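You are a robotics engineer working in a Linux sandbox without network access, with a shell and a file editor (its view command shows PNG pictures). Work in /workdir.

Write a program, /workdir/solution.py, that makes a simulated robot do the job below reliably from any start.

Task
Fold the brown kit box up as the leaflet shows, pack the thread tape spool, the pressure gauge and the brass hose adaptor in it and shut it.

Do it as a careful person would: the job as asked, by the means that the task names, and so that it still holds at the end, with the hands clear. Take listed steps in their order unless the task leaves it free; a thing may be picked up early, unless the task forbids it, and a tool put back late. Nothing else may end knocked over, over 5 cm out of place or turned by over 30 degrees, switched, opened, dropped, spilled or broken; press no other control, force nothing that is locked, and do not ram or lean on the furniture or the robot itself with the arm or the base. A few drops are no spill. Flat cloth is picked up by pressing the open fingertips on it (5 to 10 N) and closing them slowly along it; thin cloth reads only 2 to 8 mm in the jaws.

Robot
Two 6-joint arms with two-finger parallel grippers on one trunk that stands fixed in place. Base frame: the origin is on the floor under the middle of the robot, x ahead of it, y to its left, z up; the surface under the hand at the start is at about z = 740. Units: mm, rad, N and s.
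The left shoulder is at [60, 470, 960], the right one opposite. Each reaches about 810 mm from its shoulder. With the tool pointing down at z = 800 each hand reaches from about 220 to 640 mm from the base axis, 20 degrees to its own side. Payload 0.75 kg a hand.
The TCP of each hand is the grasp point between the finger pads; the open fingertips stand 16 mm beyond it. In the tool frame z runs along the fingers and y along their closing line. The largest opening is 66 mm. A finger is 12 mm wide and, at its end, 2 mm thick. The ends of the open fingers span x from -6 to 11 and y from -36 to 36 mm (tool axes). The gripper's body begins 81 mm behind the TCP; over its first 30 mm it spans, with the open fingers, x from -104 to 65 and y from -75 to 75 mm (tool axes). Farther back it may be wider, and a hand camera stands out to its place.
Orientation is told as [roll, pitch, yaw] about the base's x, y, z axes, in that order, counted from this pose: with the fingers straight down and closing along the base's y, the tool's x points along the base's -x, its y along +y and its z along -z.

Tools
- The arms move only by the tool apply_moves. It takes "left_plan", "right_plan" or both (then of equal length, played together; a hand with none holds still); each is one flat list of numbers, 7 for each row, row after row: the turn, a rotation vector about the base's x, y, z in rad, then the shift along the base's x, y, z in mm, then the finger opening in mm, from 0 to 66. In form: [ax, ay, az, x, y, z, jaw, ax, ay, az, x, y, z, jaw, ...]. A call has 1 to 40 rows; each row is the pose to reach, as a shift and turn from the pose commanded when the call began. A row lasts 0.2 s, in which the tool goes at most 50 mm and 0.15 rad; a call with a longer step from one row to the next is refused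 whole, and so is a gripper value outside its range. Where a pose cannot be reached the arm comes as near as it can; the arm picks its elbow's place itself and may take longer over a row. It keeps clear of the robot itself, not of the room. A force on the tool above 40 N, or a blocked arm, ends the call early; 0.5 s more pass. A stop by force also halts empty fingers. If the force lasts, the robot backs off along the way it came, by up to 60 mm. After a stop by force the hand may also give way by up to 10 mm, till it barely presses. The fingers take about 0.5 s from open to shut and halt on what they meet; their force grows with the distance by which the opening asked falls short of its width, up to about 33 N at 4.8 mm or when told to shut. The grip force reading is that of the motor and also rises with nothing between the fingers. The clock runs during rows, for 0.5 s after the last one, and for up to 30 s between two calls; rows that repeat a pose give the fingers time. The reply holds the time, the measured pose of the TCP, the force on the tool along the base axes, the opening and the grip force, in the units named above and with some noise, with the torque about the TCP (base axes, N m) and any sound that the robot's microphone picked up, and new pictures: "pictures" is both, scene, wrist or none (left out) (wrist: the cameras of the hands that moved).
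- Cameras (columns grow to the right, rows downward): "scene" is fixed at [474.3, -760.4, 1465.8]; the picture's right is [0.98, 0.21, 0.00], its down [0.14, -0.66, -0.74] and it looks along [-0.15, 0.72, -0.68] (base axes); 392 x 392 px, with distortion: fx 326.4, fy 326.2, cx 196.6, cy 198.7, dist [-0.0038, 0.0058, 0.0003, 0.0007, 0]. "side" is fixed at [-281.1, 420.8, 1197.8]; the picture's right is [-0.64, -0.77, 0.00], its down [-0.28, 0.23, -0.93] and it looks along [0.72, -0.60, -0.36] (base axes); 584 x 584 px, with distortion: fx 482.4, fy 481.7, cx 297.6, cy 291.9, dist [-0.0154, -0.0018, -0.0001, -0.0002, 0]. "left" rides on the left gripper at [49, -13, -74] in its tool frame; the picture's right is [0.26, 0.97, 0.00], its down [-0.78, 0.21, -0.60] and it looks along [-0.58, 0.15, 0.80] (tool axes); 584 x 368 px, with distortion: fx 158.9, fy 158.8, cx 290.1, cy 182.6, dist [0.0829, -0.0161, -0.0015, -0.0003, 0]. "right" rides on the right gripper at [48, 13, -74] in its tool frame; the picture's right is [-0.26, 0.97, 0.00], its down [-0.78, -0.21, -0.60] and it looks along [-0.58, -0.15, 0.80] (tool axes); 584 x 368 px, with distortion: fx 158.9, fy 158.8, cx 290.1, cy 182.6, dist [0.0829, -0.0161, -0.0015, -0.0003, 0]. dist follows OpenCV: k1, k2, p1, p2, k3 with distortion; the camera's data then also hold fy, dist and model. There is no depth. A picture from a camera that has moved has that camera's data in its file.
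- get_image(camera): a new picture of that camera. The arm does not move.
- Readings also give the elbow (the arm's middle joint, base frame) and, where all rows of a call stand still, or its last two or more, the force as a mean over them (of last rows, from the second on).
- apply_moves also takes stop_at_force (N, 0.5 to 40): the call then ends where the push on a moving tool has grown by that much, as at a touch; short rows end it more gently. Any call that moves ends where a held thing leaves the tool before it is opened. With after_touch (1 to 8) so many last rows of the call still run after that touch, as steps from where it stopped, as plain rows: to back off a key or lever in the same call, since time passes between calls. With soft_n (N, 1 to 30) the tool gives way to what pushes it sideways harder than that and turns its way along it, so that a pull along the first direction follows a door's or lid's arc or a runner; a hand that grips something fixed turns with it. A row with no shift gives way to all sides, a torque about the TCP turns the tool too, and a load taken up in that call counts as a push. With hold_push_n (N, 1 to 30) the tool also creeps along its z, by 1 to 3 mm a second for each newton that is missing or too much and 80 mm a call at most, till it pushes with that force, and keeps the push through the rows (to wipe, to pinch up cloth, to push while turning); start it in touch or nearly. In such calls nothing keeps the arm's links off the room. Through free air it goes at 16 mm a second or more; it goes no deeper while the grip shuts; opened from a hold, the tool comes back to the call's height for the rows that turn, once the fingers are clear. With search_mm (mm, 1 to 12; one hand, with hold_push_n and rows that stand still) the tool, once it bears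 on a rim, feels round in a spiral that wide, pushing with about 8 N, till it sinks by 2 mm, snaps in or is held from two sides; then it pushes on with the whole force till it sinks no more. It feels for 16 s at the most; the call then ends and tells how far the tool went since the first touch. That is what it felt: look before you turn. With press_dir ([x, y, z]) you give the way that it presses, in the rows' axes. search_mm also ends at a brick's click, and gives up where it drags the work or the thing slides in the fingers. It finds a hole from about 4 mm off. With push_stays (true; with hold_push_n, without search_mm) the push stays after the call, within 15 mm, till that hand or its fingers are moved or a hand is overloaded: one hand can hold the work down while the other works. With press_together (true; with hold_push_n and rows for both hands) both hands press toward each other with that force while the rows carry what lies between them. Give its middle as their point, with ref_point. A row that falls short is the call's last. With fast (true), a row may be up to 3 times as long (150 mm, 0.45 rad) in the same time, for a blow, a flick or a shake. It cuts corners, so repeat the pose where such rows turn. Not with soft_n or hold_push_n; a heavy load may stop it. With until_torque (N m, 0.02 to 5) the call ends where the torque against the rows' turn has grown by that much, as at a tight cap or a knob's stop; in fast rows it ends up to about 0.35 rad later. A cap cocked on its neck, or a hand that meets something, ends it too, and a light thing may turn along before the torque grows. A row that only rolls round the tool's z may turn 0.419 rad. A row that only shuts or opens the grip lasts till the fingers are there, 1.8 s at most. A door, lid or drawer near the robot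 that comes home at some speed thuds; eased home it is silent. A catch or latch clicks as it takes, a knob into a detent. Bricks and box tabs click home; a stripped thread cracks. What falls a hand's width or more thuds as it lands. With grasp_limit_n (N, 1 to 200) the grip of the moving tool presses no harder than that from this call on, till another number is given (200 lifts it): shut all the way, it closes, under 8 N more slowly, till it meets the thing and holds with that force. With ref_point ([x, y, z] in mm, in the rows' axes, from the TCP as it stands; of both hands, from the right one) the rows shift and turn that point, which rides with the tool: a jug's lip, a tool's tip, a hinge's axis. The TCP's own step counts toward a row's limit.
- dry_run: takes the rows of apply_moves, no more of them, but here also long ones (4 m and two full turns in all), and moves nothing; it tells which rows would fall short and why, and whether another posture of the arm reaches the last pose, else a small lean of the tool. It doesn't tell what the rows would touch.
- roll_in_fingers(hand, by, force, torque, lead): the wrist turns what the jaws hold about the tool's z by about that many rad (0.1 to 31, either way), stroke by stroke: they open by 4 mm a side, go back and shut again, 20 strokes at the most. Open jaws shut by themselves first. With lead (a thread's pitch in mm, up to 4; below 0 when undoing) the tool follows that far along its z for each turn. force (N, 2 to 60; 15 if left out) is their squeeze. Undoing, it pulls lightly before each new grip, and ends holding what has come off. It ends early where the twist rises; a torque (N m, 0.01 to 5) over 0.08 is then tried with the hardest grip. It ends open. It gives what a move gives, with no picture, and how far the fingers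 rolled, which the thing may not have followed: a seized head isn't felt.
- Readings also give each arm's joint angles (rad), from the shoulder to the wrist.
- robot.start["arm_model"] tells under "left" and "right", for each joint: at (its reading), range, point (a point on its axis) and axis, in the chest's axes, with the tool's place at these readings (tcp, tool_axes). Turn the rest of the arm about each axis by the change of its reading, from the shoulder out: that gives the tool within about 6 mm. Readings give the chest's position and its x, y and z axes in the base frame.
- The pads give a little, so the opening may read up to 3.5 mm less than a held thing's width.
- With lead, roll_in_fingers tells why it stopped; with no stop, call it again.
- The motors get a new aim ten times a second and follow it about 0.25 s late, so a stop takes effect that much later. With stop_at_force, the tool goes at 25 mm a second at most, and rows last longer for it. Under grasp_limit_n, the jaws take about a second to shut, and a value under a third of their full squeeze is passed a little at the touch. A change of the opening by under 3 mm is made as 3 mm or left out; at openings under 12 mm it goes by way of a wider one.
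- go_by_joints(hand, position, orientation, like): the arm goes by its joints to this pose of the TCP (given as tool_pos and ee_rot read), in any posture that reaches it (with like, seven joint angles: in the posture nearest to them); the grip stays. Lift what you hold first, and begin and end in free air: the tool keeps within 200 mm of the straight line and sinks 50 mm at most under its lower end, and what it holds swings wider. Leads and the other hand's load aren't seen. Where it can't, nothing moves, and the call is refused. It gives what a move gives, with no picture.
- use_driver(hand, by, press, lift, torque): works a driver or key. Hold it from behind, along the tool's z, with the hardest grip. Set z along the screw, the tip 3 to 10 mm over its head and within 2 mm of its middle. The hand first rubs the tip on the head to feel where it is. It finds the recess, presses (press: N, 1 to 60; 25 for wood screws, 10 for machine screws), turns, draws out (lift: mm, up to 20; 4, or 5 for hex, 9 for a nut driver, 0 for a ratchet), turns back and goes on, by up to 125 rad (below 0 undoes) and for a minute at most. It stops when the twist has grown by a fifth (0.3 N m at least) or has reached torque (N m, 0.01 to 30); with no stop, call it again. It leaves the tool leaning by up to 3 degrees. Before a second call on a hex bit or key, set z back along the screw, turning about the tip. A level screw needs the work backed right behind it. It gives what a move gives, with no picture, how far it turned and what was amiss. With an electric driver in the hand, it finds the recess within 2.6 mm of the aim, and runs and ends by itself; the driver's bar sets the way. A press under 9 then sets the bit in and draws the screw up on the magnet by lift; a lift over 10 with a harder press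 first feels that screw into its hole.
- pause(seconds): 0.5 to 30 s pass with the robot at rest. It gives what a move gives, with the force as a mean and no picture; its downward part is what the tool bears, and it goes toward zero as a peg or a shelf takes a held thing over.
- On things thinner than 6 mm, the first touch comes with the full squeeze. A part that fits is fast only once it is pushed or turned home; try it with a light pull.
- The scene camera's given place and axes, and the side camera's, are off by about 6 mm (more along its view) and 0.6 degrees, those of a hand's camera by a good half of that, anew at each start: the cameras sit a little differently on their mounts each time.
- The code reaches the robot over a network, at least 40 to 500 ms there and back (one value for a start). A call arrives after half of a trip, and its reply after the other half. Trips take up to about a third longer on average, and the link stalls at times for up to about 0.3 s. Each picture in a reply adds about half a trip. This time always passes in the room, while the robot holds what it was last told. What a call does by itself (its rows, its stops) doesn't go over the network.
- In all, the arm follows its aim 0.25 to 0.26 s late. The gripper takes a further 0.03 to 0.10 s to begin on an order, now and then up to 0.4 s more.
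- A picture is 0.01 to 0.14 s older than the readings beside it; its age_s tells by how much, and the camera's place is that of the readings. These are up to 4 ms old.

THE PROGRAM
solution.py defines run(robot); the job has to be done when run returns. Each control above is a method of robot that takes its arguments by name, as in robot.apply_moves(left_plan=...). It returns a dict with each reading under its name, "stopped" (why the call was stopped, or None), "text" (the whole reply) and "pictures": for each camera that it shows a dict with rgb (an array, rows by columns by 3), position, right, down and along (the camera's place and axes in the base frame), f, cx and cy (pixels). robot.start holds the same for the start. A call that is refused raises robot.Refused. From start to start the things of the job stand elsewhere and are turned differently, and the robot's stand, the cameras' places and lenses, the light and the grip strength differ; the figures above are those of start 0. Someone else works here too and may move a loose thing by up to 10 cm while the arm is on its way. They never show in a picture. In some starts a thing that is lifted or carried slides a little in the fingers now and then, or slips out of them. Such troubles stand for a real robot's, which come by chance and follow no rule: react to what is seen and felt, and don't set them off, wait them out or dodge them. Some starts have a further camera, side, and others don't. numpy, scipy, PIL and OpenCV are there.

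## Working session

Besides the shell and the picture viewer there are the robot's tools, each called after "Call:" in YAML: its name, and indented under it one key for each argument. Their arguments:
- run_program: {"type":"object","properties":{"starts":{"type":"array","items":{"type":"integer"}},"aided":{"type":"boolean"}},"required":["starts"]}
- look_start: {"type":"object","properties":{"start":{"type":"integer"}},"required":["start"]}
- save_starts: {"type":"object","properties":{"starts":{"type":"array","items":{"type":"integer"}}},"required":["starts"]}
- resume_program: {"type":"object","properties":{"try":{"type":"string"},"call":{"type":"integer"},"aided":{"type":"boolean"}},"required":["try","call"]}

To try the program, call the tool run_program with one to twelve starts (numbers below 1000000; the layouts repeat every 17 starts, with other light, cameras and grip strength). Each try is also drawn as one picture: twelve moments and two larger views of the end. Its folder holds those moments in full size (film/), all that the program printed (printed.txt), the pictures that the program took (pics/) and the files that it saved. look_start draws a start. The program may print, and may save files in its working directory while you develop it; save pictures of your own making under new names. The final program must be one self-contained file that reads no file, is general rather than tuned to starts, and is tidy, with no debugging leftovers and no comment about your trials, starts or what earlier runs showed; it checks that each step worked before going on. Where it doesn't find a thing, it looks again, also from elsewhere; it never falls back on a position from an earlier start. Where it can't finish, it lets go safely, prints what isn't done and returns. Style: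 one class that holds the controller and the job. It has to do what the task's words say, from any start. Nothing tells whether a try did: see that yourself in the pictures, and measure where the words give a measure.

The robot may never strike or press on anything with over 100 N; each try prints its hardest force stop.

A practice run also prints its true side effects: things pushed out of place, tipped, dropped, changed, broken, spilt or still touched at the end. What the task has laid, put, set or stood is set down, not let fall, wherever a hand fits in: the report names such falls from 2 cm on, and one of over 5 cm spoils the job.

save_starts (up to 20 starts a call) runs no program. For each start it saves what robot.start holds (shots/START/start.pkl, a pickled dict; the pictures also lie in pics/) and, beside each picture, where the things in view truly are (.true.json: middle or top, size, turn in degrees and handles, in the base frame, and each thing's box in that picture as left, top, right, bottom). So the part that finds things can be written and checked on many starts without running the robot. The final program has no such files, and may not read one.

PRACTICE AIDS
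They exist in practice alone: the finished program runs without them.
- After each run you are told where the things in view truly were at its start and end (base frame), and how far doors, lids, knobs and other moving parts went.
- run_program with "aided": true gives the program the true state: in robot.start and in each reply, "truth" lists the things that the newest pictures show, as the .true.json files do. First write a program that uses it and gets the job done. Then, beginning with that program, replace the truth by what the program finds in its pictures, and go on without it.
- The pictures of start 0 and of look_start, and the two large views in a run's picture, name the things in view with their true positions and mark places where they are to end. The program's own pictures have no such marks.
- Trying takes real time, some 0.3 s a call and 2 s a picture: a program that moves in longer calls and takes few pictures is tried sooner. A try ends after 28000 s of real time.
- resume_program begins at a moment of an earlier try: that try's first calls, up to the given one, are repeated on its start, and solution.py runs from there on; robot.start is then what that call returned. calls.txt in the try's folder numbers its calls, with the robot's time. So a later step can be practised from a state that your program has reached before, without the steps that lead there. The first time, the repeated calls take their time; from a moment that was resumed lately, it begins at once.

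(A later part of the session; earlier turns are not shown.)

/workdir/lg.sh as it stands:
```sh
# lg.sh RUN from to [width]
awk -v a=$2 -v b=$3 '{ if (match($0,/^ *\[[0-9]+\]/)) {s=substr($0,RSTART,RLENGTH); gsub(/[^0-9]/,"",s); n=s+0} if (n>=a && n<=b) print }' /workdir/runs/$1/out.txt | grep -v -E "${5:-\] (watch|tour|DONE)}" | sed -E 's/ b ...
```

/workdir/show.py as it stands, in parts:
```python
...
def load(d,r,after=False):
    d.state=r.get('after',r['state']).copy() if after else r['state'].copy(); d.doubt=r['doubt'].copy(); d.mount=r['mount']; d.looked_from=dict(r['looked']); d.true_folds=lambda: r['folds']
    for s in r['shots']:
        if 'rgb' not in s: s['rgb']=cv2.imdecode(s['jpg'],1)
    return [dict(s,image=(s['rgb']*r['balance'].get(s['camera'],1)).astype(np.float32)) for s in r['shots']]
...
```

```bash
cd /workdir && sh lg.sh 059_start11 360 440 230 '\] (tour)'; echo; sh lg.sh 059_start1 306 365 230 '\] (tour)'
```

```text
[361] watch 113.6 1.9 (2.3 1.6 -0)
[361] measure wing+ 95 25 23.7 94.6
[361] inspected wing+ r tip (-35.2 188 191.1) miss (-1 0.1 0.3) F (-1.9 -0.4 -3.4) jaw 0 (2.7 -1 -0) {}
[361] DONE keep the wing+ up
== state 361 keep the wing+ up t 1029.3 cpu 79
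[361] team inf None [None None]
[361] place (501.7 -21 0.9) [3.4 [(377.7 41 0.1)]] 26
[361] shift right (501.7 -21 0.9) (377.7 41 0.1)
[362] watch 275.5 33 (0.3 -0.4 -0)
[365] watch 322.6 38.7 (3.3 -0.2 -0)
[365] team 1.8 left [6 1179]
[366] watch 167.1 8 (1.5 0.5 0)
[369] watch 91.6 12.8 (0.5 0.7 0)
[372] pinched l tip (2 250.5 21.2) miss (2 -0.6 -0.8) F (-3.2 0.7 0.1) jaw 1.8 (2.9 0 -0.1) {}
[374] lifted l tip (0.4 146.8 164.4) miss (0.4 -1.6 -0.2) F (-4.8 6.7 -2.4) jaw 1.8 (2.9 -1 -0.1) {back:[49.7 22] lid:[10.3 -0] flap:[62.8 64.4]}
[378] watch 163.8 20.6 (-2.2 0.8 0)
[378] measure back 18 27.5 27.5 18.8
[378] inspected back l tip (22.3 232.1 198.3) miss (-0.3 -0.1 0.5) F (6.8 -2.1 -1.7) jaw 0 (1.8 1 0) {back:[18.8 19.5] lid:[-0.1 -1.2]}
[378] DONE raise the lid
== state 378 raise the lid t 1087.8 cpu 85
[378] team 0.2 left [3 None]
[378] team inf None [None None]
[378] place (380.8 43 0.1) [1.5 [(380.8 -50 -0.5)]] 2
[378] packers {left:12.2 right:1.8}
[378] team inf None [None None]
[378] place (380.8 43 0.1) [1.5 [(380.8 -50 -0.5)]] 2
[378] shift left (380.8 43 0.1) (380.8 -50 -0.5)
[380] watch 143.1 13.3 (0.2 0.1 0)
[383] watch 89.8 27.2 (-0.8 -1 0)
[385] search 1.7 2.2 (0 -6.2 0)
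[385] team 0.2 right [1 None]
[385] team 0.2 right [1 None]
[387] watch 167.1 3.6 (-0.2 -0.1 -0)
[388] part adaptor (540.2 -221.6 0) 0.8 (542 -223 0.9)
[389] part adaptor (537.8 -220.7 0) 0.8 (542 -223 0.9)
[391] gripped r tip (212.1 -82.2 2.8) miss (-1.5 -0.2 0.2) F (-2.9 -5.1 3.8) jaw 31 (1.7 -1.2 -0.3) {}
While trying to pack the adaptor: the adaptor is not in the jaws.
[397] watch 167.5 8 (-0.1 0 -0)
[398] part adaptor (540.2 -222.7 0) 0.9 (541 -218 0.9)
[399] part spool (463.8 -196.9 0) 0.9 (462 -196 1.4)
[400] part gauge (608 -320.4 2.7) 0.8 (600 -312 -3.5)
[400] team 0.2 right [1 None]
[401] watch 110.6 6 (-0 -0 -0)
[402] part adaptor (538 -223.1 0) 0.8 (541 -218 0.9)
[403] part adaptor (536.9 -223.3 0) 0.8 (541 -218 0.9)
[405] gripped r tip (215.1 -86 2.2) miss (1 -1.1 -0.4) F (-2.6 -4.1 2.6) jaw 30.5 (1.7 -1.1 -0.3) {}
While trying to pack the adaptor: the adaptor is not in the jaws.
[411] watch 164.2 9 (-0.1 0 -0)
[412] part adaptor (540 -223.6 0) 0.9 (541 -217 0.9)
[413] part spool (463.8 -197.1 0) 0.9 (462 -196 1.4)
[414] part gauge (608.9 -320.2 2.7) 0.8 (600 -312 -3.5)
[414] team inf None [None None]
[414] place (379.7 -55.1 -0.4) [1.4 [(348.7 -24.1 -0.4)]] 1
[414] shift right (379.7 -55.1 -0.4) (348.7 -24.1 -0.4)
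[415] watch 171.7 29 (0.1 -0.1 0)
[418] watch 194.2 49.5 (4.5 -1 0)
[418] team 0.3 left [0 None]
[419] part adaptor (535.1 -221.6 0) 0.8 (541 -217 0.9)
[420] part adaptor (534.2 -223.1 0) 0.8 (541 -217 0.9)
[422] gripped r tip (246.4 -99.9 3.6) miss (-1.4 1.4 -0.7) F (1.3 0.9 4) jaw 30.2 (2.2 -0.1 0.1) {}
While trying to pack the adaptor: the adaptor is not in the jaws.
[428] watch 217 12.5 (0 -0 -0)
[429] part adaptor (537.3 -215.8 0) 0.9 (538 -213 0.8)
[430] part spool (463.8 -196.9 0) 0.9 (462 -196 1.4)
[431] part gauge (609.1 -320.4 2.7) 0.8 (600 -312 -3.5)
[431] team 0.2 left [1 None]
[432] part adaptor (532.7 -217.1 0) 0.8 (538 -213 0.8)
[433] part adaptor (532.2 -219.6 0) 0.8 (538 -213 0.8)
[435] gripped r tip (243 -97.6 4) miss (-0.7 0.4 -0.3) F (-2 -1.4 3.4) jaw 30.2 (2.2 -0.9 0) {}
While trying to pack the adaptor: the adaptor is not in the jaws.

[306] watch 93 2 (-0.4 -0.4 0)
[306] measure wing- 95 17 15.2 96.1
[306] inspected wing- r tip (-3.8 122.1 105.7) miss (-1.3 -3.1 -0.3) F (2.4 1.7 -3.1) jaw 0 (-4.3 -3.1 0.2) {front ear+:[89.6 82.6] wing-:[96.1 96]}
[306] DONE fold the wing-
== state 306 fold the wing- t 771.5 cpu 65
[308] watch 141 8.7 (0.2 1.6 -0)
[308] measure wing+ 100 25 21.3 100.4
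[308] inspected wing+ l tip (-36.1 174.6 196.4) miss (0.4 -0.6 -0) F (-9 5.9 -2.9) jaw 0 (-4.2 -1.1 -0.7) {front ear+:[89.6 82.6]}
[308] DONE keep the wing+ up
== state 308 keep the wing+ up t 779.9 cpu 66
[308] team inf None [None None]
[308] place (393.8 -139.1 -0.3) [2.1 [(393.8 -15.1 -0.3)]] 17
[308] shift right (393.8 -139.1 -0.3) (393.8 -15.1 -0.3)
[310] watch 285 16.1 (-1.3 -0.8 0)
[313] watch 282 16.7 (0.6 -0.3 -0)
[313] team 0.8 left [4 1572]
[314] watch 133.5 1.5 (-0 0.3 0)
[317] watch 67.7 7.4 (-0.8 0.7 0)
[320] pinched l tip (1.6 254.4 19) miss (1.6 -0.7 -0.7) F (-7.1 0.2 4.9) jaw 2 (-5.3 -0.3 -0.6) {}
[322] lifted l tip (0 154.5 164.7) miss (0 2.1 -2.1) F (-8.7 8.1 -2.7) jaw 2 (-4.3 -0.3 -1.6) {inner:[97.6 98.9] back:[46.5 22] lid:[11.3 0]}
[326] watch 116.9 2.9 (2 0.2 0)
[326] measure back 18 46 46 16.7
[326] inspected back l tip (36.8 231.9 194.2) miss (-1.3 0.8 -1.9) F (-9.1 -1.1 -1) jaw 0 (-2.4 -0.1 0.5) {top:[81.5 74.3] back:[16.7 18.5] lid:[11.3 -2.4]}
[326] DONE raise the lid
== state 326 raise the lid t 832.1 cpu 71
[326] team inf None [None None]
[326] place (395.6 -14.1 -0.3) [1.4 [(364.6 47.9 -0.3)]] 1
[326] team inf None [None None]
[326] place (395.6 -14.1 -0.3) [1.2 [(395.6 -45.1 -0.3)]] 1
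[326] packers {left:13.4 right:1.8}
[326] team inf None [None None]
[326] place (395.6 -14.1 -0.3) [1.2 [(395.6 -45.1 -0.3)]] 1
[326] shift left (395.6 -14.1 -0.3) (395.6 -45.1 -0.3)
[328] watch 91.5 2 (-1.4 -1.5 -0)
[331] watch 100.5 3.1 (0.4 1.9 0)
[331] team 0.3 right [2 None]
[331] team 0.6 right [1 None]
[333] watch 96.2 5 (-0.8 -0.2 -0)
[334] part adaptor (370.9 -330.4 0) 0.8 (379 -329 -2.7)
[335] part adaptor (363.6 -330.9 0) 0.7 (379 -329 -2.7)
[337] gripped r tip (52.9 -285.3 1.3) miss (-1.1 -1.1 -1.3) F (0.4 0.7 4.9) jaw 30.4 (-4.8 -2.4 -0) {top:[81.5 74.3] lid:[-0.2 -1.4]}
While trying to pack the adaptor: the adaptor is not in the jaws.
[343] watch 216.4 4.6 (-0.1 0.2 -0)
[344] part adaptor (373.1 -313.1 0) 0.8 (381 -334 -2.7)
[345] part spool (554.2 -258.9 0) 0.7 (560 -259 -0.9)
[346] part gauge (318.2 -256.2 1.1) 0.9 (325 -250 1.1)
[346] team 0.6 right [1 None]
[347] watch 225.5 2.7 (0.1 0.2 0)
[348] part adaptor (371.3 -331.1 0) 0.4 (381 -334 -2.7)
[349] part adaptor (377.1 -334 0) 1 (381 -334 -2.7)
[350] part adaptor (373.6 -332.7 0) 0.7 (381 -334 -2.7)
[351] part adaptor (373.6 -336 0) 0.8 (381 -334 -2.7)
[353] gripped r tip (66 -285.9 0.3) miss (-1.9 -1.7 -2.3) F (-1.3 -1.1 1.4) jaw 35.6 (-5.9 -3.5 -0.5) {top:[81.5 73.9]}
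[358] put r tip (6.5 28.8 4.4) miss (-1.5 -1.2 -1) F (3.1 7.4 4.5) jaw 35.6 (-5.9 -3.5 -0.5) {top:[81.5 73.9]}
[360] part adaptor (407.2 -21.9 0) 0.8 (415 -17 0.2)
[360] DONE pack the adaptor
== state 360 pack the adaptor t 904.9 cpu 76
[360] team 0.2 right [1 None]
[361] watch 111.2 3.6 (0 0.1 -0)
[362] part spool (551.1 -264.4 0) 0.9 (560 -259 -0.9)
[363] part spool (549.6 -265.8 0) 0.9 (560 -259 -0.9)
[365] gripped r tip (212.8 -162.9 2.1) miss (-1.9 1.6 -0.5) F (0.4 1.7 5) jaw 52.4 (-5.9 -3.4 -0.5) {top:[81.5 73.9]}
```

```bash
cd /workdir && cat part_head.py
```

```text
"""Fold the kit box, pack the spool, the gauge and the adaptor in it and shut it.

Lengths are in mm, angles of the card in degrees, everything else in radians.
The box frame lies in the middle of the base: x along its long side, y toward the lid.
"""
import re
from collections import Counter, namedtuple

import cv2
import numpy as np
from scipy.sparse import coo_matrix
from scipy.sparse.csgraph import dijkstra
from scipy.spatial import ConvexHull
from scipy.spatial.transform import Rotation

HANDS = ('left', 'right')
OTHER = {'left': 'right', 'right': 'left'}
X, Y, Z = np.eye(3)
TABLE = 740.0
PLATE = (200.0, 876.0)                       # the robot's own plate reaches to this x and z
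PUSH_JAW = 30.0                              # the opening when one pad pushes a panel
LIFT_PUSHES = (14.0, 17.0, 19.0)             # how hard it pushes at a panel's edge to lift it by friction, try by try
BRACE = 0.6                                  # the share of a push that the holding hand takes up
HALF = 1.4                                   # half the thickness of the card

# The arms: links, limits, joint friction (as lag) and joint stiffness (N mm / rad).
UPPER, FORE, HAND = np.array([59.5, 0, 300.0]), 300.0, 199.7
Q_LOW = np.array([-3.05, -1.81, 0.04, -3.05, 0.15, -3.05])
Q_HIGH = np.array([3.05, 1.22, 3.10, 3.05, 2.19, 3.05])
PLAY = np.array([3.9, 11.8, 8.0, 2.7, 2.6, 5.5]) / 1000
STIFF = np.array([75, 265, 200, 55, 200, 15]) * 1000.0
DOWN = np.diag([-1.0, 1.0, -1.0])            # the tool pointing straight down
TIP = np.array([4.3, 0, 15.7])               # from the TCP to the middle of the fingertips

# The gripper as balls (x, y, z, radius) about TIP; those of a finger move with the jaw.
FINGER_BALLS = np.array([[0, 1, -5, 6], [-1, 4, -16, 9], [-2, 8, -32, 14], [-3, 13, -52, 20], [-4, 17, -76, 25]])
BODY_BALLS = np.array([[-4, -56, -110, 26], [-4, -20, -110, 28], [-4, 20, -110, 28], [-4, 56, -110, 26],
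                       [44, -10, -94, 21], [44, 10, -94, 21], [-85, 0, -135, 38], [-45, 0, -140, 32],
                       [-4, 0, -150, 36], [-4, 0, -185, 38], [-4, 0, -218, 46]])
# Corners of one finger about TIP, y from its pad: at its end and 30 mm up.
FINGER_END = np.array([[4.9, 0, 0.4], [4.9, 2, 0.4], [-4.9, 2, -0.4], [-4.9, 0, -0.4]])
FINGER_UP = np.array([[10.7, 0, -30], [10.7, 14.5, -30], [-15.6, 14.5, -30], [-15.6, 0, -30]])


def mirrored(half):
    return half + [(-x, y) for x, y in half[::-1]]


# The blank: name -> parent, a point of the crease, the way the panel lies from it, outline.
PANELS = {
    'base': (None, (0, 0), (0, 1), mirrored([(81.5, -66.6), (81.5, 66.6)])),
    'front': ('base', (0, -66.6), (0, -1), mirrored([(81.5, -117.5), (81.5, -66.6)])),
    'top': ('front', (0, -117.5), (0, -1), mirrored([(79.5, -124.4), (79.5, -117.5)])),
    'inner': ('top', (0, -124.4), (0, -1), mirrored([(77, -171.9), (79.3, -124.4)])),
    'back': ('base', (0, 66.6), (0, 1), mirrored([(80.3, 66.6), (80.3, 117.7)])),
    'lid': ('back', (0, 117.7), (0, 1), mirrored([(77.5, 117.7), (77.5, 240.6)])),
    'flap': ('lid', (0, 240.6), (0, 1), mirrored([(72.3, 240.6), (60.5, 282.6)])),
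}
for end, sign in (('+', 1), ('-', -1)):
    for name, parent, crease, way, corners in (
            ('side', 'base', (81.5, 0), (1, 0), [(81.5, -63.3), (132.9, -63.3), (132.9, 63.3), (81.5, 63.3)]),
            ('front ear', 'side' + end, (0, -63.3), (0, -1),
             [(83.1, -121.4), (121, -121.4), (130.9, -101.4), (130.9, -63.3), (83.1, -63.3)]),
            ('back ear', 'side' + end, (0, 63.3), (0, 1),
             [(83.1, 63.3), (130.9, 63.3), (130.9, 101.4), (121, 121.4), (83.1, 121.4)]),
            ('wing', 'lid', (77.3, 0), (1, 0),
             [(77.3, 122.5), (94.7, 130.8), (109.8, 150.7), (120.1, 171.2), (120.1, 216.8), (77.3, 233.5)])):
        PANELS[name + end] = (parent, (sign * crease[0], crease[1]), (sign * way[0], way[1]),
                              [(sign * x, y) for x, y in corners][::sign])
NAMES = list(PANELS)
HINGES = NAMES[1:]
LID = ('lid', 'flap', 'wing+', 'wing-')

# The panels that are raised by their edge and pressed over: where they are lifted and where pushed on,
# the spots (x, y, dislike) at which the other hand may hold the card down, the angle to press them to,
# the crease's force at the edge, the extra force at the end and the seconds that it is kept up,
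# and the angle that they spring back to and the least that will do.
Overfold = namedtuple('Overfold', 'edge further spots most crease pry dwell rest least')
OVERFOLDS = {'flap': Overfold((0, 282.6), (0, 282.6), [(x, y, ((y - 195) / 30) ** 2 + (x / 15) ** 2)
                                                       for x in (-20, 0, 20) for y in (150, 170, 190)], 108, 4.8, 0, 0, 57, 45)}
for end, sign in (('+', 1), ('-', -1)):
    OVERFOLDS['side' + end] = Overfold((sign * 132.9, 25), (sign * 132.9, -20), [
        (-sign * x, y, ((y - 30) / 45) ** 2) for x in (20, 40, 58) for y in (15, 40, 55, 80)], 155, 3.8, 8, 8, 93, 87.5)
    OVERFOLDS['wing' + end] = Overfold((sign * 120.1, 190), (sign * 120.1, 200), [
        (-sign * x, y, ((y - 180) / 40) ** 2 + (x / 60) ** 2) for x in (10, 25, 40) for y in (140, 160, 180, 205, 225)], 158, 3.6, 0, 8, 96, 89)
EAR_SPOTS = [(x, y, .3 * (abs(y) > 60)) for x in (-40, 0, 40) for y in (-150, -95, -30, 30, 95, 150, 200)]
BASE_SPOTS = [(x, y, (x / 60) ** 2 + ((y - 20) / 50) ** 2) for x in (-30, 0, 30) for y in (-5, 20, 45)]
FRONT_SPOTS = [(x, y, (x / 40) ** 2 + ((y - 5) / 22) ** 2) for x in (-25, 0, 25) for y in (5, 16, 27)]

MAT = np.array([85.0, 125.0, 100.0])         # the colour of the table's mat, to which pictures are balanced
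# The leaflet's board: half its width, its height, and how far it leans back from its foot.
LEAFLET = (210.0, 265.0, 135.0)
# The parts: radius, height, width in the jaws, their colour from above and the radii at which it shows.
PARTS = {
    'adaptor': (20.0, 22.0, 36.0, 'brass', (14,)),
    'spool': (27.0, 18.0, 54.0, 'red', (23.5,)),
    'gauge': (21.5, 21.0, 43.0, 'white', (6, 14)),
}
# Where they go in the box (x, y, the stem's yaw), and along which yaw the jaws close there.
BERTHS = {'adaptor': ((8, 30, 0), 0), 'spool': ((-38, -3, 0), np.pi / 2), 'gauge': ((42, -10, np.pi), np.pi / 2)}
STEM = 37.0                                  # how far the gauge's stem reaches from the middle of its dial

# What is estimated from the pictures: the errors of arms and cameras, and the box.
SLOT, SPREAD = {}, []
for key, spread in (
        *[(hand, [.02, .015, .02, .05, .04, .045] + [2] * 3 + [1.5] * 3 + [.005] * 3) for hand in HANDS],
        *[(hand + ' here', [1.1] * 3 + [.005] * 3) for hand in HANDS],
        *[(camera, [6] * 3 + [.011] * 3) for camera in ('scene', 'side')],
        ('box', [20, 20, .1]), ('folds', [.01] * len(HINGES))):
    SLOT[key] = slice(len(SPREAD), len(SPREAD) + len(spread))
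    SPREAD += spread
SPREAD = np.array(SPREAD, float)


def turn(vector):
    return Rotation.from_rotvec(vector).as_matrix()


def turn_of(matrix):
    return Rotation.from_matrix(matrix).as_rotvec()


def about(axis, angle):
    """Rotation matrices about the y (1) or z (2) axis, for any array of angles."""
    angle = np.asarray(angle, float)
    a, b = (axis + 1) % 3, (axis + 2) % 3
    out = np.zeros(angle.shape + (3, 3))
    out[..., axis, axis] = 1
    out[..., a, a] = out[..., b, b] = np.cos(angle)
    out[..., b, a] = np.sin(angle)
    out[..., a, b] = -np.sin(angle)
    return out


def unit(v):
    return v / (np.linalg.norm(v, axis=-1, keepdims=True) + 1e-12)


def apply(matrix, v):
    return (matrix @ np.asarray(v, float)[..., None])[..., 0]


def wrap(angle):
    return (angle + np.pi) % (2 * np.pi) - np.pi


def leaning(toward, tilt, roll=0):
    """The tool tilted so that it points down and toward an azimuth, rolled first (degrees)."""
    a = np.radians(toward)
    return turn(np.radians(tilt) * np.array([np.sin(a), -np.cos(a), 0])) @ about(2, np.radians(roll)) @ DOWN


def project(view, points):
    """Pixels of points in a view; points behind the lens land far outside the picture."""
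    p = (points - view['eye']) @ view['axes']
    depth = np.maximum(p[..., 2], 1e-3)
    x, y = p[..., 0] / depth, p[..., 1] / depth
    k1, k2, p1, p2, _ = view['dist']
    r2 = np.minimum(x * x + y * y, 6)
    gain = 1 + k1 * r2 + k2 * r2 * r2
    u = (x * gain + 2 * p1 * x * y + p2 * (r2 + 2 * x * x)) * view['f'] + view['cx']
    v = (y * gain + p1 * (r2 + 2 * y * y) + 2 * p2 * x * y) * view['fy'] + view['cy']
    return np.where(((p[..., 2] < 1) | (r2 > 5))[..., None], -1e3, np.stack([u, v], -1))


def sample(image, pixels):
    pixels = np.asarray(pixels, np.float32)
    return cv2.remap(image, pixels[..., 0], pixels[..., 1], cv2.INTER_LINEAR)


def colours(image):
    """Which pixels of a balanced picture show which stuff."""
    r, g, b = np.moveaxis(image, -1, 0)
    warm, yellow = (r - g) / (r + g + 8), (g - b) / (g + b + 8)
    return {'mat': (warm < -.08) & (yellow > .02) & (g > 28),
            'card': (warm > .02) & (yellow > .07) & (abs(yellow - warm - .02) < .1) & (r > 42),
            'brass': (warm > -.025) & (yellow - warm > np.where(g > 205, .07, .13)) & (yellow > .06) & (r > 60),
            'red': (warm - yellow > .14) & (r > 80),
            'white': (b > 135) & (abs(warm) < .06) & (yellow < .06)}


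def grid(*ticks):
    """All combinations of the values in some lists, one to a row."""
    return np.stack(np.meshgrid(*ticks, indexing='ij'), -1).reshape(-1, len(ticks)).astype(float)


def ring(radius, height, count=12):
    return about(2, np.arange(count) * 2 * np.pi / count) @ [radius, 0, height]


def placed(points, places):
    """Points of a thing as they lie in the room when it stands on the table at places (x, y, yaw)."""
    places = np.asarray(places, float)
    return points @ np.swapaxes(about(2, places[..., 2]), -1, -2) + (places * [1, 1, 0] + TABLE * Z)[..., None, :]


def best_place(score, middle, span, step, rounds=3):
    """Search a grid of places (x, y, yaw) for the highest score, then finer ones around it."""
    span, step = np.array(span, float), np.array(step, float)
    for _ in range(rounds):
        places = middle + grid(*[np.arange(-round(a / b), round(a / b) + 1) * b for a, b in zip(span, step)])
        scores = np.concatenate([score(some) for some in np.array_split(places, len(places) // 2000 + 1)])
        middle, span, step = places[scores.argmax()], np.minimum(span, step * 4 / 3), step / 3
    return middle, scores.max()


def peak(values, index):
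    """The offset from an index to the top of the parabola through its neighbours, row by row."""
    rows = np.arange(len(index))
    a, b, c = (values[rows, index + k] for k in (-1, 0, 1))
    return np.clip((a - c) / np.minimum(2 * (a - 2 * b + c), -1e-6), -1, 1)


# The ways to hold the tool that the planner picks from, in the box frame: (toward, tilt, roll).
STANCES = np.array([(toward, tilt, roll) for tilt in (0, 10, 20, 30, 40, 50)
                    for toward in (range(0, 360, 30) if tilt else [0]) for roll in range(0, 360, 30)], float)
STANCE_AXES = np.array([leaning(*stance) for stance in STANCES])

# The ways in which a hand might do a step: for each, the tool's axes and the fingertips at some
# poses, and how much it is disliked. Touching says that the fingers are meant to meet the card;
# push is the force that the hand exerts at the first pose; at so many last poses it works alone;
# and the panels that it takes along are not in its way.
Track = namedtuple('Track', 'axes tips jaw dislike touching push alone takes', defaults=[np.zeros(3), 0, ()])


def track(axes, tips, jaw, dislike, touching=True):
    tips = np.broadcast_to(tips, (len(axes),) + np.shape(tips)[-2:])
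    axes = np.broadcast_to(axes if axes.ndim == 4 else axes[:, None], tips.shape + (3,))
    return Track(axes, tips, jaw, dislike + np.zeros(len(axes)), touching)


def carried(ways, start, goal):
    """A track as it goes along with a thing from one place (x, y, yaw) to another, or to many."""
    goal = np.asarray(goal)[..., None, None, :]
    swing = about(2, goal[..., 2] - start[2])
    return ways._replace(axes=swing @ ways.axes, tips=apply(swing, ways.tips - start * [1, 1, 0]) + goal * [1, 1, 0],
                         push=swing[..., 0, 0, :, :] @ ways.push)


def in_company(ways):
    """A track without the poses at which the other hand has left."""
    count = ways.tips.shape[-2] - ways.alone
    return ways._replace(axes=ways.axes[..., :count, :, :], tips=ways.tips[..., :count, :], alone=0)


def hand_balls(axes, tip, jaw):
    """The centres and radii of balls that fill a gripper, the fingers first, for any array of poses."""
    finger = FINGER_BALLS + np.array([0, jaw / 2, 0, 0])
    own = np.r_[finger, finger * [1, -1, 1, 1], BODY_BALLS]
    return tip[..., None, :] + own[:, :3] @ np.swapaxes(axes, -1, -2), own[:, 3]


def balls_at(points, radius):
    points = np.reshape(points, (-1, 3))
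    return np.c_[points, np.full(len(points), radius)]
```

```bash
cd /workdir && ls runs/059_start11/ | head; ls runs/059_start11/pics | awk -F_ '$1>=386 && $1<=406' | tr '\n' ' '; cat show2.py; grep -n "def grasps" -A32 part_plan.py
```

```text
calls.txt
film
film.png
fits.pkl
out.txt
pics
printed.txt
solution.py
state117.pkl
state140.pkl
386_right.json 386_right.png 389_right.json 389_right.png 391_right.json 391_right.png 392_right.json 392_right.png 395_right.json 395_right.png 398_right.json 398_right.png 403_left.json 403_left.png 405_right.json 405_right.png 406_right.json 406_right.png from show import *
run=sys.argv[1]; recs=pickle.load(open(f'runs/{run}/fits.pkl','rb')); d=blank(run); ims=[]
for n in eval(sys.argv[2]):
    r=[r for r in recs if r['n']==n][-1]; im=np.ascontiguousarray(load(d,r)[0]['rgb'])
    if len(sys.argv)>4: x0,y0,x1,y1=eval(sys.argv[4]); im=im[y0:y1,x0:x1]
    im=cv2.resize(im,None,fx=float(sys.argv[3]),fy=float(sys.argv[3]),interpolation=cv2.INTER_CUBIC); cv2.putText(im,str(n),(5,18),0,.6,(255,255,0),2); ims.append(im)
tools.sheet(ims,len(ims))
173:    def grasps(self, name, place, yaws, leans=(0,)):
174-        """The ways to have a part that stands at a place between the jaws: down at it, and above it."""
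175-        radius, height = PARTS[name][:2]
176-        yaw, lean = grid(yaws, np.radians(leans)).T
177-        axes = about(2, place[2] + yaw - np.pi / 2) @ about(1, lean) @ DOWN
178-        boxed = self.in_box(place)
179-        tips = (np.r_[place[:2], TABLE + height / 2 + 2 * HALF * boxed]
180-                + axes[:, :, 2] * ((height / 2 - 4 - 5 * abs(np.sin(lean))) / np.cos(lean))[:, None])
181-        return track(axes, tips[:, None] + np.array([[0], [70]]) * Z, min(66, 2 * radius + 26 - 18 * boxed), (lean / .5) ** 2)
182-
183-    def in_box(self, place):
184-        return bool((abs(((np.r_[place[:2], 0] - self.box()[1]) @ self.box()[0])[:2]) < (80, 62)).all())
185-
186-    def plan_shift(self, handles, start, goal, limit=np.inf):
187-        """The cost, the hand, the track and its index for taking the box from place to place by one of its handles."""
188-        steps = [carried(handles, self.place(), place) for place in np.linspace(start, goal, 3)]
189-        ways = handles._replace(axes=np.concatenate([s.axes for s in steps], 1), tips=np.concatenate([s.tips for s in steps], 1))
190-        cost, hand, index = self.choose_hand(ways, balls_at(self.obstacles, 10), HANDS, limit)
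191-        return cost, hand, ways, index
192-
193-    def box_map(self, handles):
194-        """A grid of places for the box, what it costs to get to and to be at each, and the place before it on the way."""
195-        start = self.place()
196-        ticks = [s + 31 * np.arange(min(0, (low - s) // 31), max(0, (high - s) // 31) + 1)
197-                 for s, low, high in zip(start, (335, -240), (585, 320))]
198-        ticks.append(start[2] + np.arange(24 if handles.jaw else 1) * np.pi / 12)
199-        places, shape = grid(*ticks), [len(t) for t in ticks]
200-        awkward, points = self.awkward(places), self.footprint(places)
201-        few = self.some_ways(handles, 40)
202-        grip = np.min([self.effort(hand, carried(few, start, places)).min(1) for hand in HANDS], 0)
203-        crowd = sum(self.bother(name) * (self.gap(points, 22, balls_at(np.r_[place[:2], TABLE], PARTS[name][0])) < 0)
204-                    for name, place in self.parts.items())
205-        toll = 1 + 2 * awkward + np.minimum(grip, 50) / 4 + crowd
```

```bash
cd /workdir && python3 - <<'E'
import cv2,numpy as np
ims=[]
for n in ('389_right','391_right','403_left','405_right'):
    im=cv2.imread(f'runs/059_start11/pics/{n}.png'); im=im[60:330,170:420]
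    ims.append(cv2.resize(im,None,fx=2,fy=2,interpolation=cv2.INTER_CUBIC))
cv2.imwrite('v/a.png',np.vstack([np.hstack(ims[:2]),np.hstack(ims[2:])]))
E
grep -h "gripped" runs/05[5-9]*/out.txt | grep -o "jaw [0-9.]*" | awk '{print int($2+.5)}' | sort -n | uniq -c | tr '\n' ';'; ls shots | head -3; python3 -c "
import json,glob
f=glob.glob('shots/0/pics/*scene.true.json')[0]
for t in json.load(open(f)): print(t)
" | cut -c1-400
```

```text
      2 0;      7 30;      3 31;     35 36;      3 37;     42 41;      2 42;      1 45;      5 51;     11 52;     12 53;0
1
10
time_s
things
```

View /workdir/v/a.png

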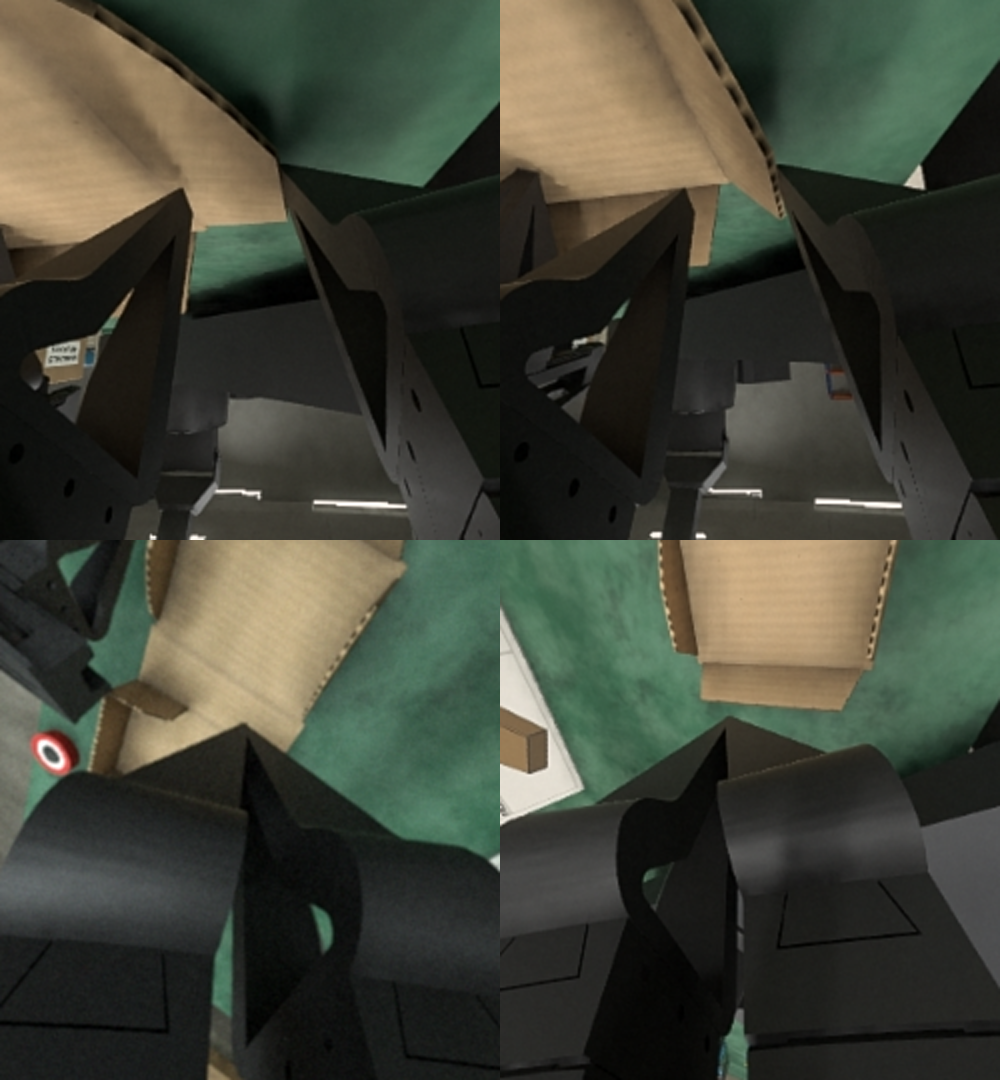

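```bash
cd /workdir && python3 - <<'E'
import pickle
recs=pickle.load(open('runs/059_start11/fits.pkl','rb'))
print([(r['n']) for r in recs if 385<=r['n']<=410])
print({k:(v if not hasattr(v,'shape') else v.shape) for k,v in recs[-1].items()})
E
cat show.py | head -40; grep -n "def probe" -A40 devc.py
```

```text
[385, 387, 388, 389, 396, 397, 398, 399, 400, 401, 402, 403, 410]
{'kind': 'part', 'n': 477, 'shots': [{'position': array([ 523.8, -224. ,  886.8]), 'right': array([-0.4356, -0.8942, -0.1028]), 'down': array([-0.898 ,  0.4239,  0.1176]), 'along': array([-0.0616,  0.1434, -0.9877]), 'f': 158.9, 'cx': 290.1, 'cy': 182.6, 'fy': 158.8, 'dist': array([ 0.0829, -0.0161, -0.0015, -0.0003,  0.    ]), 'model': 'radial', 'age_s': 0.096, 'camera': 'right', 'axes': array([[-0.4356029 , -0.89802908, -0.06159445],
       [-0.89425679,  0.42393204,  0.14347969],
       [-0.10273707,  0.11758143, -0.98773463]]), 'eye': array([ 523.8, -224. ,  886.8]), 'q': {'left': array([-0.99145226,  0.52719891,  1.06084773,  0.08000102,  1.41500763,
       -0.42666027]), 'right': array([ 0.66080889,  0.66256417,  1.59197298, -0.70394625,  0.68161477,
       -1.74625922])}, 'jaws': {'left': 0.0, 'right': 66.0}, 'n': 477, 'jpg': array([255, 216, 255, ...,  63, 255, 217], shape=(74809,), dtype=uint8)}], 'state': (71,), 'doubt': (71, 71), 'looked': {'left': array([-0.99061856,  0.52491437,  1.06611877,  0.07802586,  1.41329404,
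       -0.42474334]), 'right': array([ 0.90556679,  0.55920948,  1.11683527,  0.11207642,  1.33622155,
       -0.20467483])}, 'folds': {'front': 89.5, 'top': 81.3, 'inner': 97.8, 'back': 18.1, 'lid': -0.3, 'flap': 64.3, 'side+': 91.5, 'front ear+': 89.6, 'back ear+': 86.8, 'wing+': 94.6, 'side-': 91.0, 'front ear-': 89.6, 'back ear-': 87.2, 'wing-': 94.8}, 'fresh': {'brown kit box', 'left lid wing', 'left back ear', 'inside', 'right back ear', 'left side', 'back wall', 'brass hose adaptor', 'right lid wing', 'inner wall', 'thread tape spool', 'right side', 'lid', 'wall top', 'pressure gauge', 'front wall'}, 'true': {'brown kit box': {'name': 'brown kit box', 'centre': [351.0, -25.0, 741.0], 'size': [163.0, 133.0, 3.0], 'yaw': -25.0, 'tilt': 0, 'foot_top_z': [740.0, 743.0]}, 'thread tape spool': {'name': 'thread tape spool', 'centre': [462.0, -196.0, 749.0], 'size': [54.0, 54.0, 18.0], 'yaw': 170.0, 'tilt': 0, 'foot_top_z': [740.0, 757.0]}, 'inside': {'name': 'brown kit box inside', 'top': [351.0, -23.0, 743.0], 'size': [136.0, 96.0], 'yaw': -25.0}, 'pressure gauge': {'name': 'pressure gauge', 'centre': [600.0, -312.0, 750.0], 'size': [43.0, 59.0, 21.0], 'yaw': -112.0, 'tilt': 0, 'foot_top_z': [740.0, 761.0]}, 'brass hose adaptor': {'name': 'brass hose adaptor', 'centre': [534.0, -213.0, 751.0], 'size': [36.0, 42.0, 22.0], 'yaw': 135.0, 'tilt': 0, 'foot_top_z': [740.0, 761.0]}, 'leaflet': {'name': 'leaflet', 'centre': [580.0, 425.0, 873.0], 'size': [420.0, 193.0, 265.0], 'yaw': -46.0, 'tilt': 0, 'foot_top_z': [740.0, 1005.0]}}, 'mount': {'left': (array([[ 2.57447104e-01, -7.74982511e-01, -5.77168169e-01],
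       [ 9.66292324e-01,  2.06251921e-01,  1.54075595e-01],
       [-3.63847693e-04, -5.97379488e-01,  8.01958612e-01]]), array([ 46.35680551, -12.17950506, -90.81689954])), 'right': (array([[-0.25259196, -0.77791595, -0.57536431],
       [ 0.9675714 , -0.20203728, -0.15161305],
       [ 0.00169717, -0.59500229,  0.80372222]]), array([ 45.81852394,  15.04475201, -97.24871979]))}, 'balance': {'left': array([1.46551724, 1.42045455, 1.38888889]), 'right': array([0.89473684, 0.9057971 , 0.91743119]), 'scene': array([1.21428571, 1.13636364, 1.11111111]), 'side': array([0.97701149, 0.9765625 , 0.95238095])}, 'args': ('adaptor', array([ 532.22222222, -217.55555556,    0.        ]), (10, 10)), 'edges': (18, 3)}
import sys,pickle
from devc import *
import tools
def blank(run):
    import glob
    f=sorted(glob.glob(f'runs/{run}/state*.pkl'))
    d=KitBoxJob.__new__(KitBoxJob)
    if f: d.__dict__.update(pickle.load(open(f[0],'rb')))
    else: d.__dict__.update(pickle.load(open(sorted(glob.glob('runs/*_start'+run.split('start')[1]+'/state*.pkl'))[-1],'rb')))
    d.note=lambda *a: print(*map(brief,a)); d.true_part=lambda n:None
    return d
def load(d,r,after=False):
    d.state=r.get('after',r['state']).copy() if after else r['state'].copy(); d.doubt=r['doubt'].copy(); d.mount=r['mount']; d.looked_from=dict(r['looked']); d.true_folds=lambda: r['folds']
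    for s in r['shots']:
        if 'rgb' not in s: s['rgb']=cv2.imdecode(s['jpg'],1)
    return [dict(s,image=(s['rgb']*r['balance'].get(s['camera'],1)).astype(np.float32)) for s in r['shots']]
def draw(d,s,scale=1.5,folds=None,text=''):
    v=d.view(s); im=cv2.resize(np.clip(s['image'],0,255).astype(np.uint8),None,fx=scale,fy=scale,interpolation=cv2.INTER_CUBIC)
    _,_,px,_,_,free=d.outline(v,d.frames(folds),6)
    for p,f in zip(px,free): cv2.circle(im,tuple(int(x) for x in (p+.5)*scale),1,(0,255,255) if f else (255,0,255),-1)
    cv2.putText(im,text,(5,18),0,.6,(255,255,0),2)
    return im
if __name__=='__main__':
    run=sys.argv[1]; recs=pickle.load(open(f'runs/{run}/fits.pkl','rb')); d=blank(run); ims=[]
    for n in eval(sys.argv[2]):
        rs=[r for r in recs if r['n']==n]
        if not rs: print('none',n); continue
        r=rs[-1]; sh=load(d,r,True)
        ims.append(draw(d,sh[0],float(sys.argv[4]) if len(sys.argv)>4 else 1.3,text=f"{n} {r['kind']} {r.get('tag','')}"))
    tools.sheet(ims,int(sys.argv[3]) if len(sys.argv)>3 else 2)
59:    def probe(s,h,tag,look=True):
60-        if look and s.probing: s.record('probe',[s.shot(h)],tag=tag)
61-        B,t=s.box(); tb=s.true_box(); own=s.folds(); tf=s.true_folds(); shown=getattr(s,'shown',{})
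62-        f={k:(v,own[k]) for k,v in tf.items() if abs(v-shown.get(k,0))>2 or (not look and abs(v-own[k])>7)}; s.shown={**shown,**{k:v[0] for k,v in f.items()}}
63-        s.note(tag,h[0],'tip',(s.pose(h)[1]-t)@B,'miss',(s.pose(h)[1]-s.pose(h,s.aim[h])[1])@B,'F',np.array(s.reading[h+'_force'])@B,'jaw',s.reading[h+'_opening'],'box',deg(s.place()),'' if tb is None else deg(np.r_[(s.place()-tb)[:2],wrap((s.place()-tb)[2])]),f)
64-    def end(s):
65-        pickle.dump(s.fits,open('fits.pkl','wb')); sys.stdout.flush()
66-def session(robot,f=lambda d:d.work(),state=None,cls=Dev,**k):
67-    d=cls(robot,state); d.__dict__.update(k)
68-    try: f(d)
69-    except KeyboardInterrupt: pass
70-    except Exception: traceback.print_exc(file=sys.stdout)
71-    finally: d.end()
```

```bash
cd /workdir && python3 show2.py 059_start11 "[389,403]" 4 "(220,80,370,230)"
```

```text
(no output)
```

View /workdir/v/a.png

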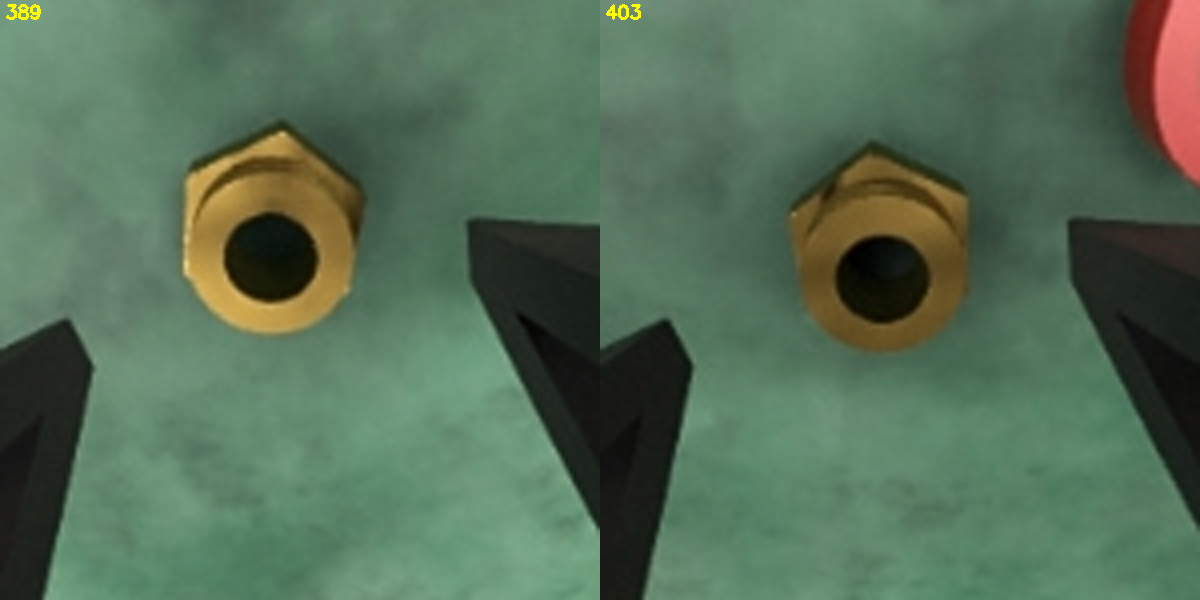

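```bash
cd /workdir && sh lg.sh 059_start7 372 430 200 '\] (tour|DONE)'; echo; sh lg.sh 059_start5 462 520 200 '\] (tour)'
```

```text
[372] watch 212.7 2.6 (-2.1 -2.7 0)
[372] measure back 18 49 49 18.3
[372] inspected back r tip (-3.5 227.5 195.6) miss (0.8 -0.2 1.1) F (-6 -2.1 -0.1) jaw 0 (5.7 0.5 0.9) {back:[18.3 17.3] lid:[-0.1 2.3]}
== state 372 raise the lid t 1027.9 cpu 135
[372] team 0.6 left [2 None]
[372] team 5.1 right [1 None]
[372] place (369.7 8.5 3.2) [1.4 [(369.7 -22.5 3.2)]] 8
[372] packers {left:12.6 right:2.2}
[372] team 5.1 right [1 None]
[372] place (369.7 8.5 3.2) [1.4 [(369.7 -22.5 3.2)]] 8
[372] shift left (369.7 8.5 3.2) (369.7 -22.5 3.2)
[373] watch 140.3 13.3 (-0.5 1.9 0)
[376] watch 146.4 10 (0.2 1.4 0)
[376] team 0.3 right [3 None]
[376] team 0.1 right [0 None]
[377] watch 125.5 23.6 (0.3 0.5 -0)
[378] part adaptor (280.4 -248.2 0) 0.8 (276 -251 1)
[379] part adaptor (280.4 -249.1 0) 0.8 (276 -251 1)
[381] gripped r tip (112.4 220.6 1.8) miss (1.4 1.7 -0.8) F (1.5 0.5 2.8) jaw 35.8 (5.1 3.3 0.5) {}
[386] put r tip (8.3 33.2 3.2) miss (0.3 3.2 -2.2) F (1 1.3 3.2) jaw 35.8 (-64.9 -147.7 16.5) {wing+:[89.5 97]}
[388] part adaptor (360.4 -47.3 0) 0.8 (357 -49 -3.5)
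== state 388 pack the adaptor t 1077.1 cpu 138
[388] team 0.4 right [0 None]
[389] watch 1.5 175.6 (0 0 0)
[391] search 0 1.1 (60.7 118.2 -0.3)
While trying to pack the spool: the box has moved.
[396] watch 113.9 170.5 (0.4 -0.1 -0)
[398] search 0.9 1.1 (12.4 24.9 -0)
While trying to pack the spool: the box has moved.
[403] watch 110.5 168.8 (1.9 -0.3 -0)
[405] search 1 1.2 (14 24.9 -0)
While trying to pack the spool: the box has moved.
[410] watch 8.5 289.4 (0 0 0)
[412] search 0.9 1.2 (14 24.9 -0)
While trying to pack the spool: the box has moved.
[417] watch 109.4 167.9 (1.7 -0.3 -0)
[419] search 1 1.2 (7.8 1.6 -0)
While trying to pack the spool: the box is not to be seen.
[424] watch 107.4 166.8 (1.5 -0.2 -0)
[426] search 1.1 1.2 (4.7 0 -0)
[427] part spool (412 -341.3 0) 0.7 (403 -351 -2.2)
[428] part gauge (436.7 -424 nan) 0.9 (422 -438 -2.6)
[428] team inf None [None None]
[428] place (426.4 98.3 2.9) [1.7 [(364.4 -25.7 2.9)]] 1
[428] shift left (426.4 98.3 2.9) (364.4 -25.7 2.9)
[429] watch 11.5 53.5 (0 0 0)

[462] part adaptor (344.7 -65.3 0) 0.9 (340 -63 -4.3)
[462] DONE pack the adaptor
== state 462 pack the adaptor t 1276.4 cpu 141
[462] team 0.2 right [1 None]
[463] watch 13.6 136.6 (0 0 0)
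[465] search 0.6 2 (-1.6 17.1 0.2)
While trying to pack the spool: the box has moved.
[470] watch 244.6 6.6 (0 -0 0)
[471] part spool (434.4 -352.9 0) 0.4 (435 -365 0.1)
[472] part spool (438.7 -363.3 0) 1 (435 -365 0.1)
[473] part gauge (558 -398 2.4) 0.9 (550 -397 -3.9)
[473] team 0.4 right [1 None]
[474] watch 108.2 2.5 (0 0.1 0)
[475] part spool (438.4 -362.9 0) 0.9 (435 -365 0.1)
[476] part spool (437.6 -362.2 0) 0.9 (435 -365 0.1)
[478] gripped r tip (82.9 344.7 1.1) miss (-0.4 -0.5 -1.5) F (-0.8 0.3 3.4) jaw 52.4 (3.9 3.4 0.2) {top:[81.3 72.9]}
[482] put r tip (-35.7 -1.4 4.7) miss (2.3 1.6 -0.7) F (8 3.8 3.2) jaw 52.4 (67.9 -73.6 -21.8) {top:[81.7 72.9] back:[7.9 17.9] flap:[65.1 57.4] back ear-:[90.2 87.3]}
[484] part spool (379.8 2.9 0) 0.9 (374 0 -4.6)
[484] DONE pack the spool
== state 484 pack the spool t 1322.4 cpu 144
[484] team 0.1 right [1 None]
[485] watch 5.8 106.1 (0 0 0)
[487] search 0.2 1.1 (-65.3 76.2 0.4)
While trying to pack the gauge: the box has moved.
[492] watch 159 56.9 (-0 0 -0)
[494] search 1.6 1.6 (-1.6 0 0)
[495] part gauge (653.1 49.3 nan) 0.5 (550 -397 -3.9)
[496] part gauge (561.6 -400 2.4) 0.9 (550 -397 -3.9)
[496] team inf None [None None]
[496] place (284.2 56.8 -2.3) [1.7 [(346.2 56.8 -2.3)]] 1
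[496] shift left (284.2 56.8 -2.3) (346.2 56.8 -2.3)
[497] watch 74.9 33.9 (0 0.1 -0)
[499] search 1.2 1.2 (-1.6 0 0)
[502] watch 91 10 (1.9 0.9 -0)
[502] team 0.3 right [1 None]
[504] watch 94.7 4.1 (-0.3 -0.1 0)
[505] part gauge (559.1 -398 2.4) 0.9 (550 -397 -3.9)
[506] part gauge (559.3 -399.8 2.4) 0.8 (550 -397 -3.9)
[508] gripped r tip (201.3 460.7 0) miss (-0.5 -1.1 -2.6) F (-5.5 3.5 5.6) jaw 41.5 (4.8 0.6 -0.6) {top:[81.8 73.4] back:[12.1 17.6] flap:[65 57.4] back ear-:[86.8 87.3]}
[512] put r tip (44.9 -11.3 2.5) miss (2.9 -1.3 -2.9) F (-2.3 -0.9 4.4) jaw 41.5 (4.8 0.6 -0.6) {top:[81.8 73.4] flap:[65 57.4]}
[514] part gauge (307.4 28.9 0.4) 0.9 (310 34 0.8)
[514] DONE pack the gauge
== state 514 pack the gauge t 1396.5 cpu 150
[514] team inf None [None None]
[514] place (347.8 57.6 -2.3) [1.8 [(347.8 119.6 -2.8)]] 10
[514] shift left (347.8 57.6 -2.3) (347.8 119.6 -2.8)
[516] watch 131.6 31.1 (-0.6 0.5 0)
[519] watch 139.7 50.4 (-0.5 1.8 -0)
```

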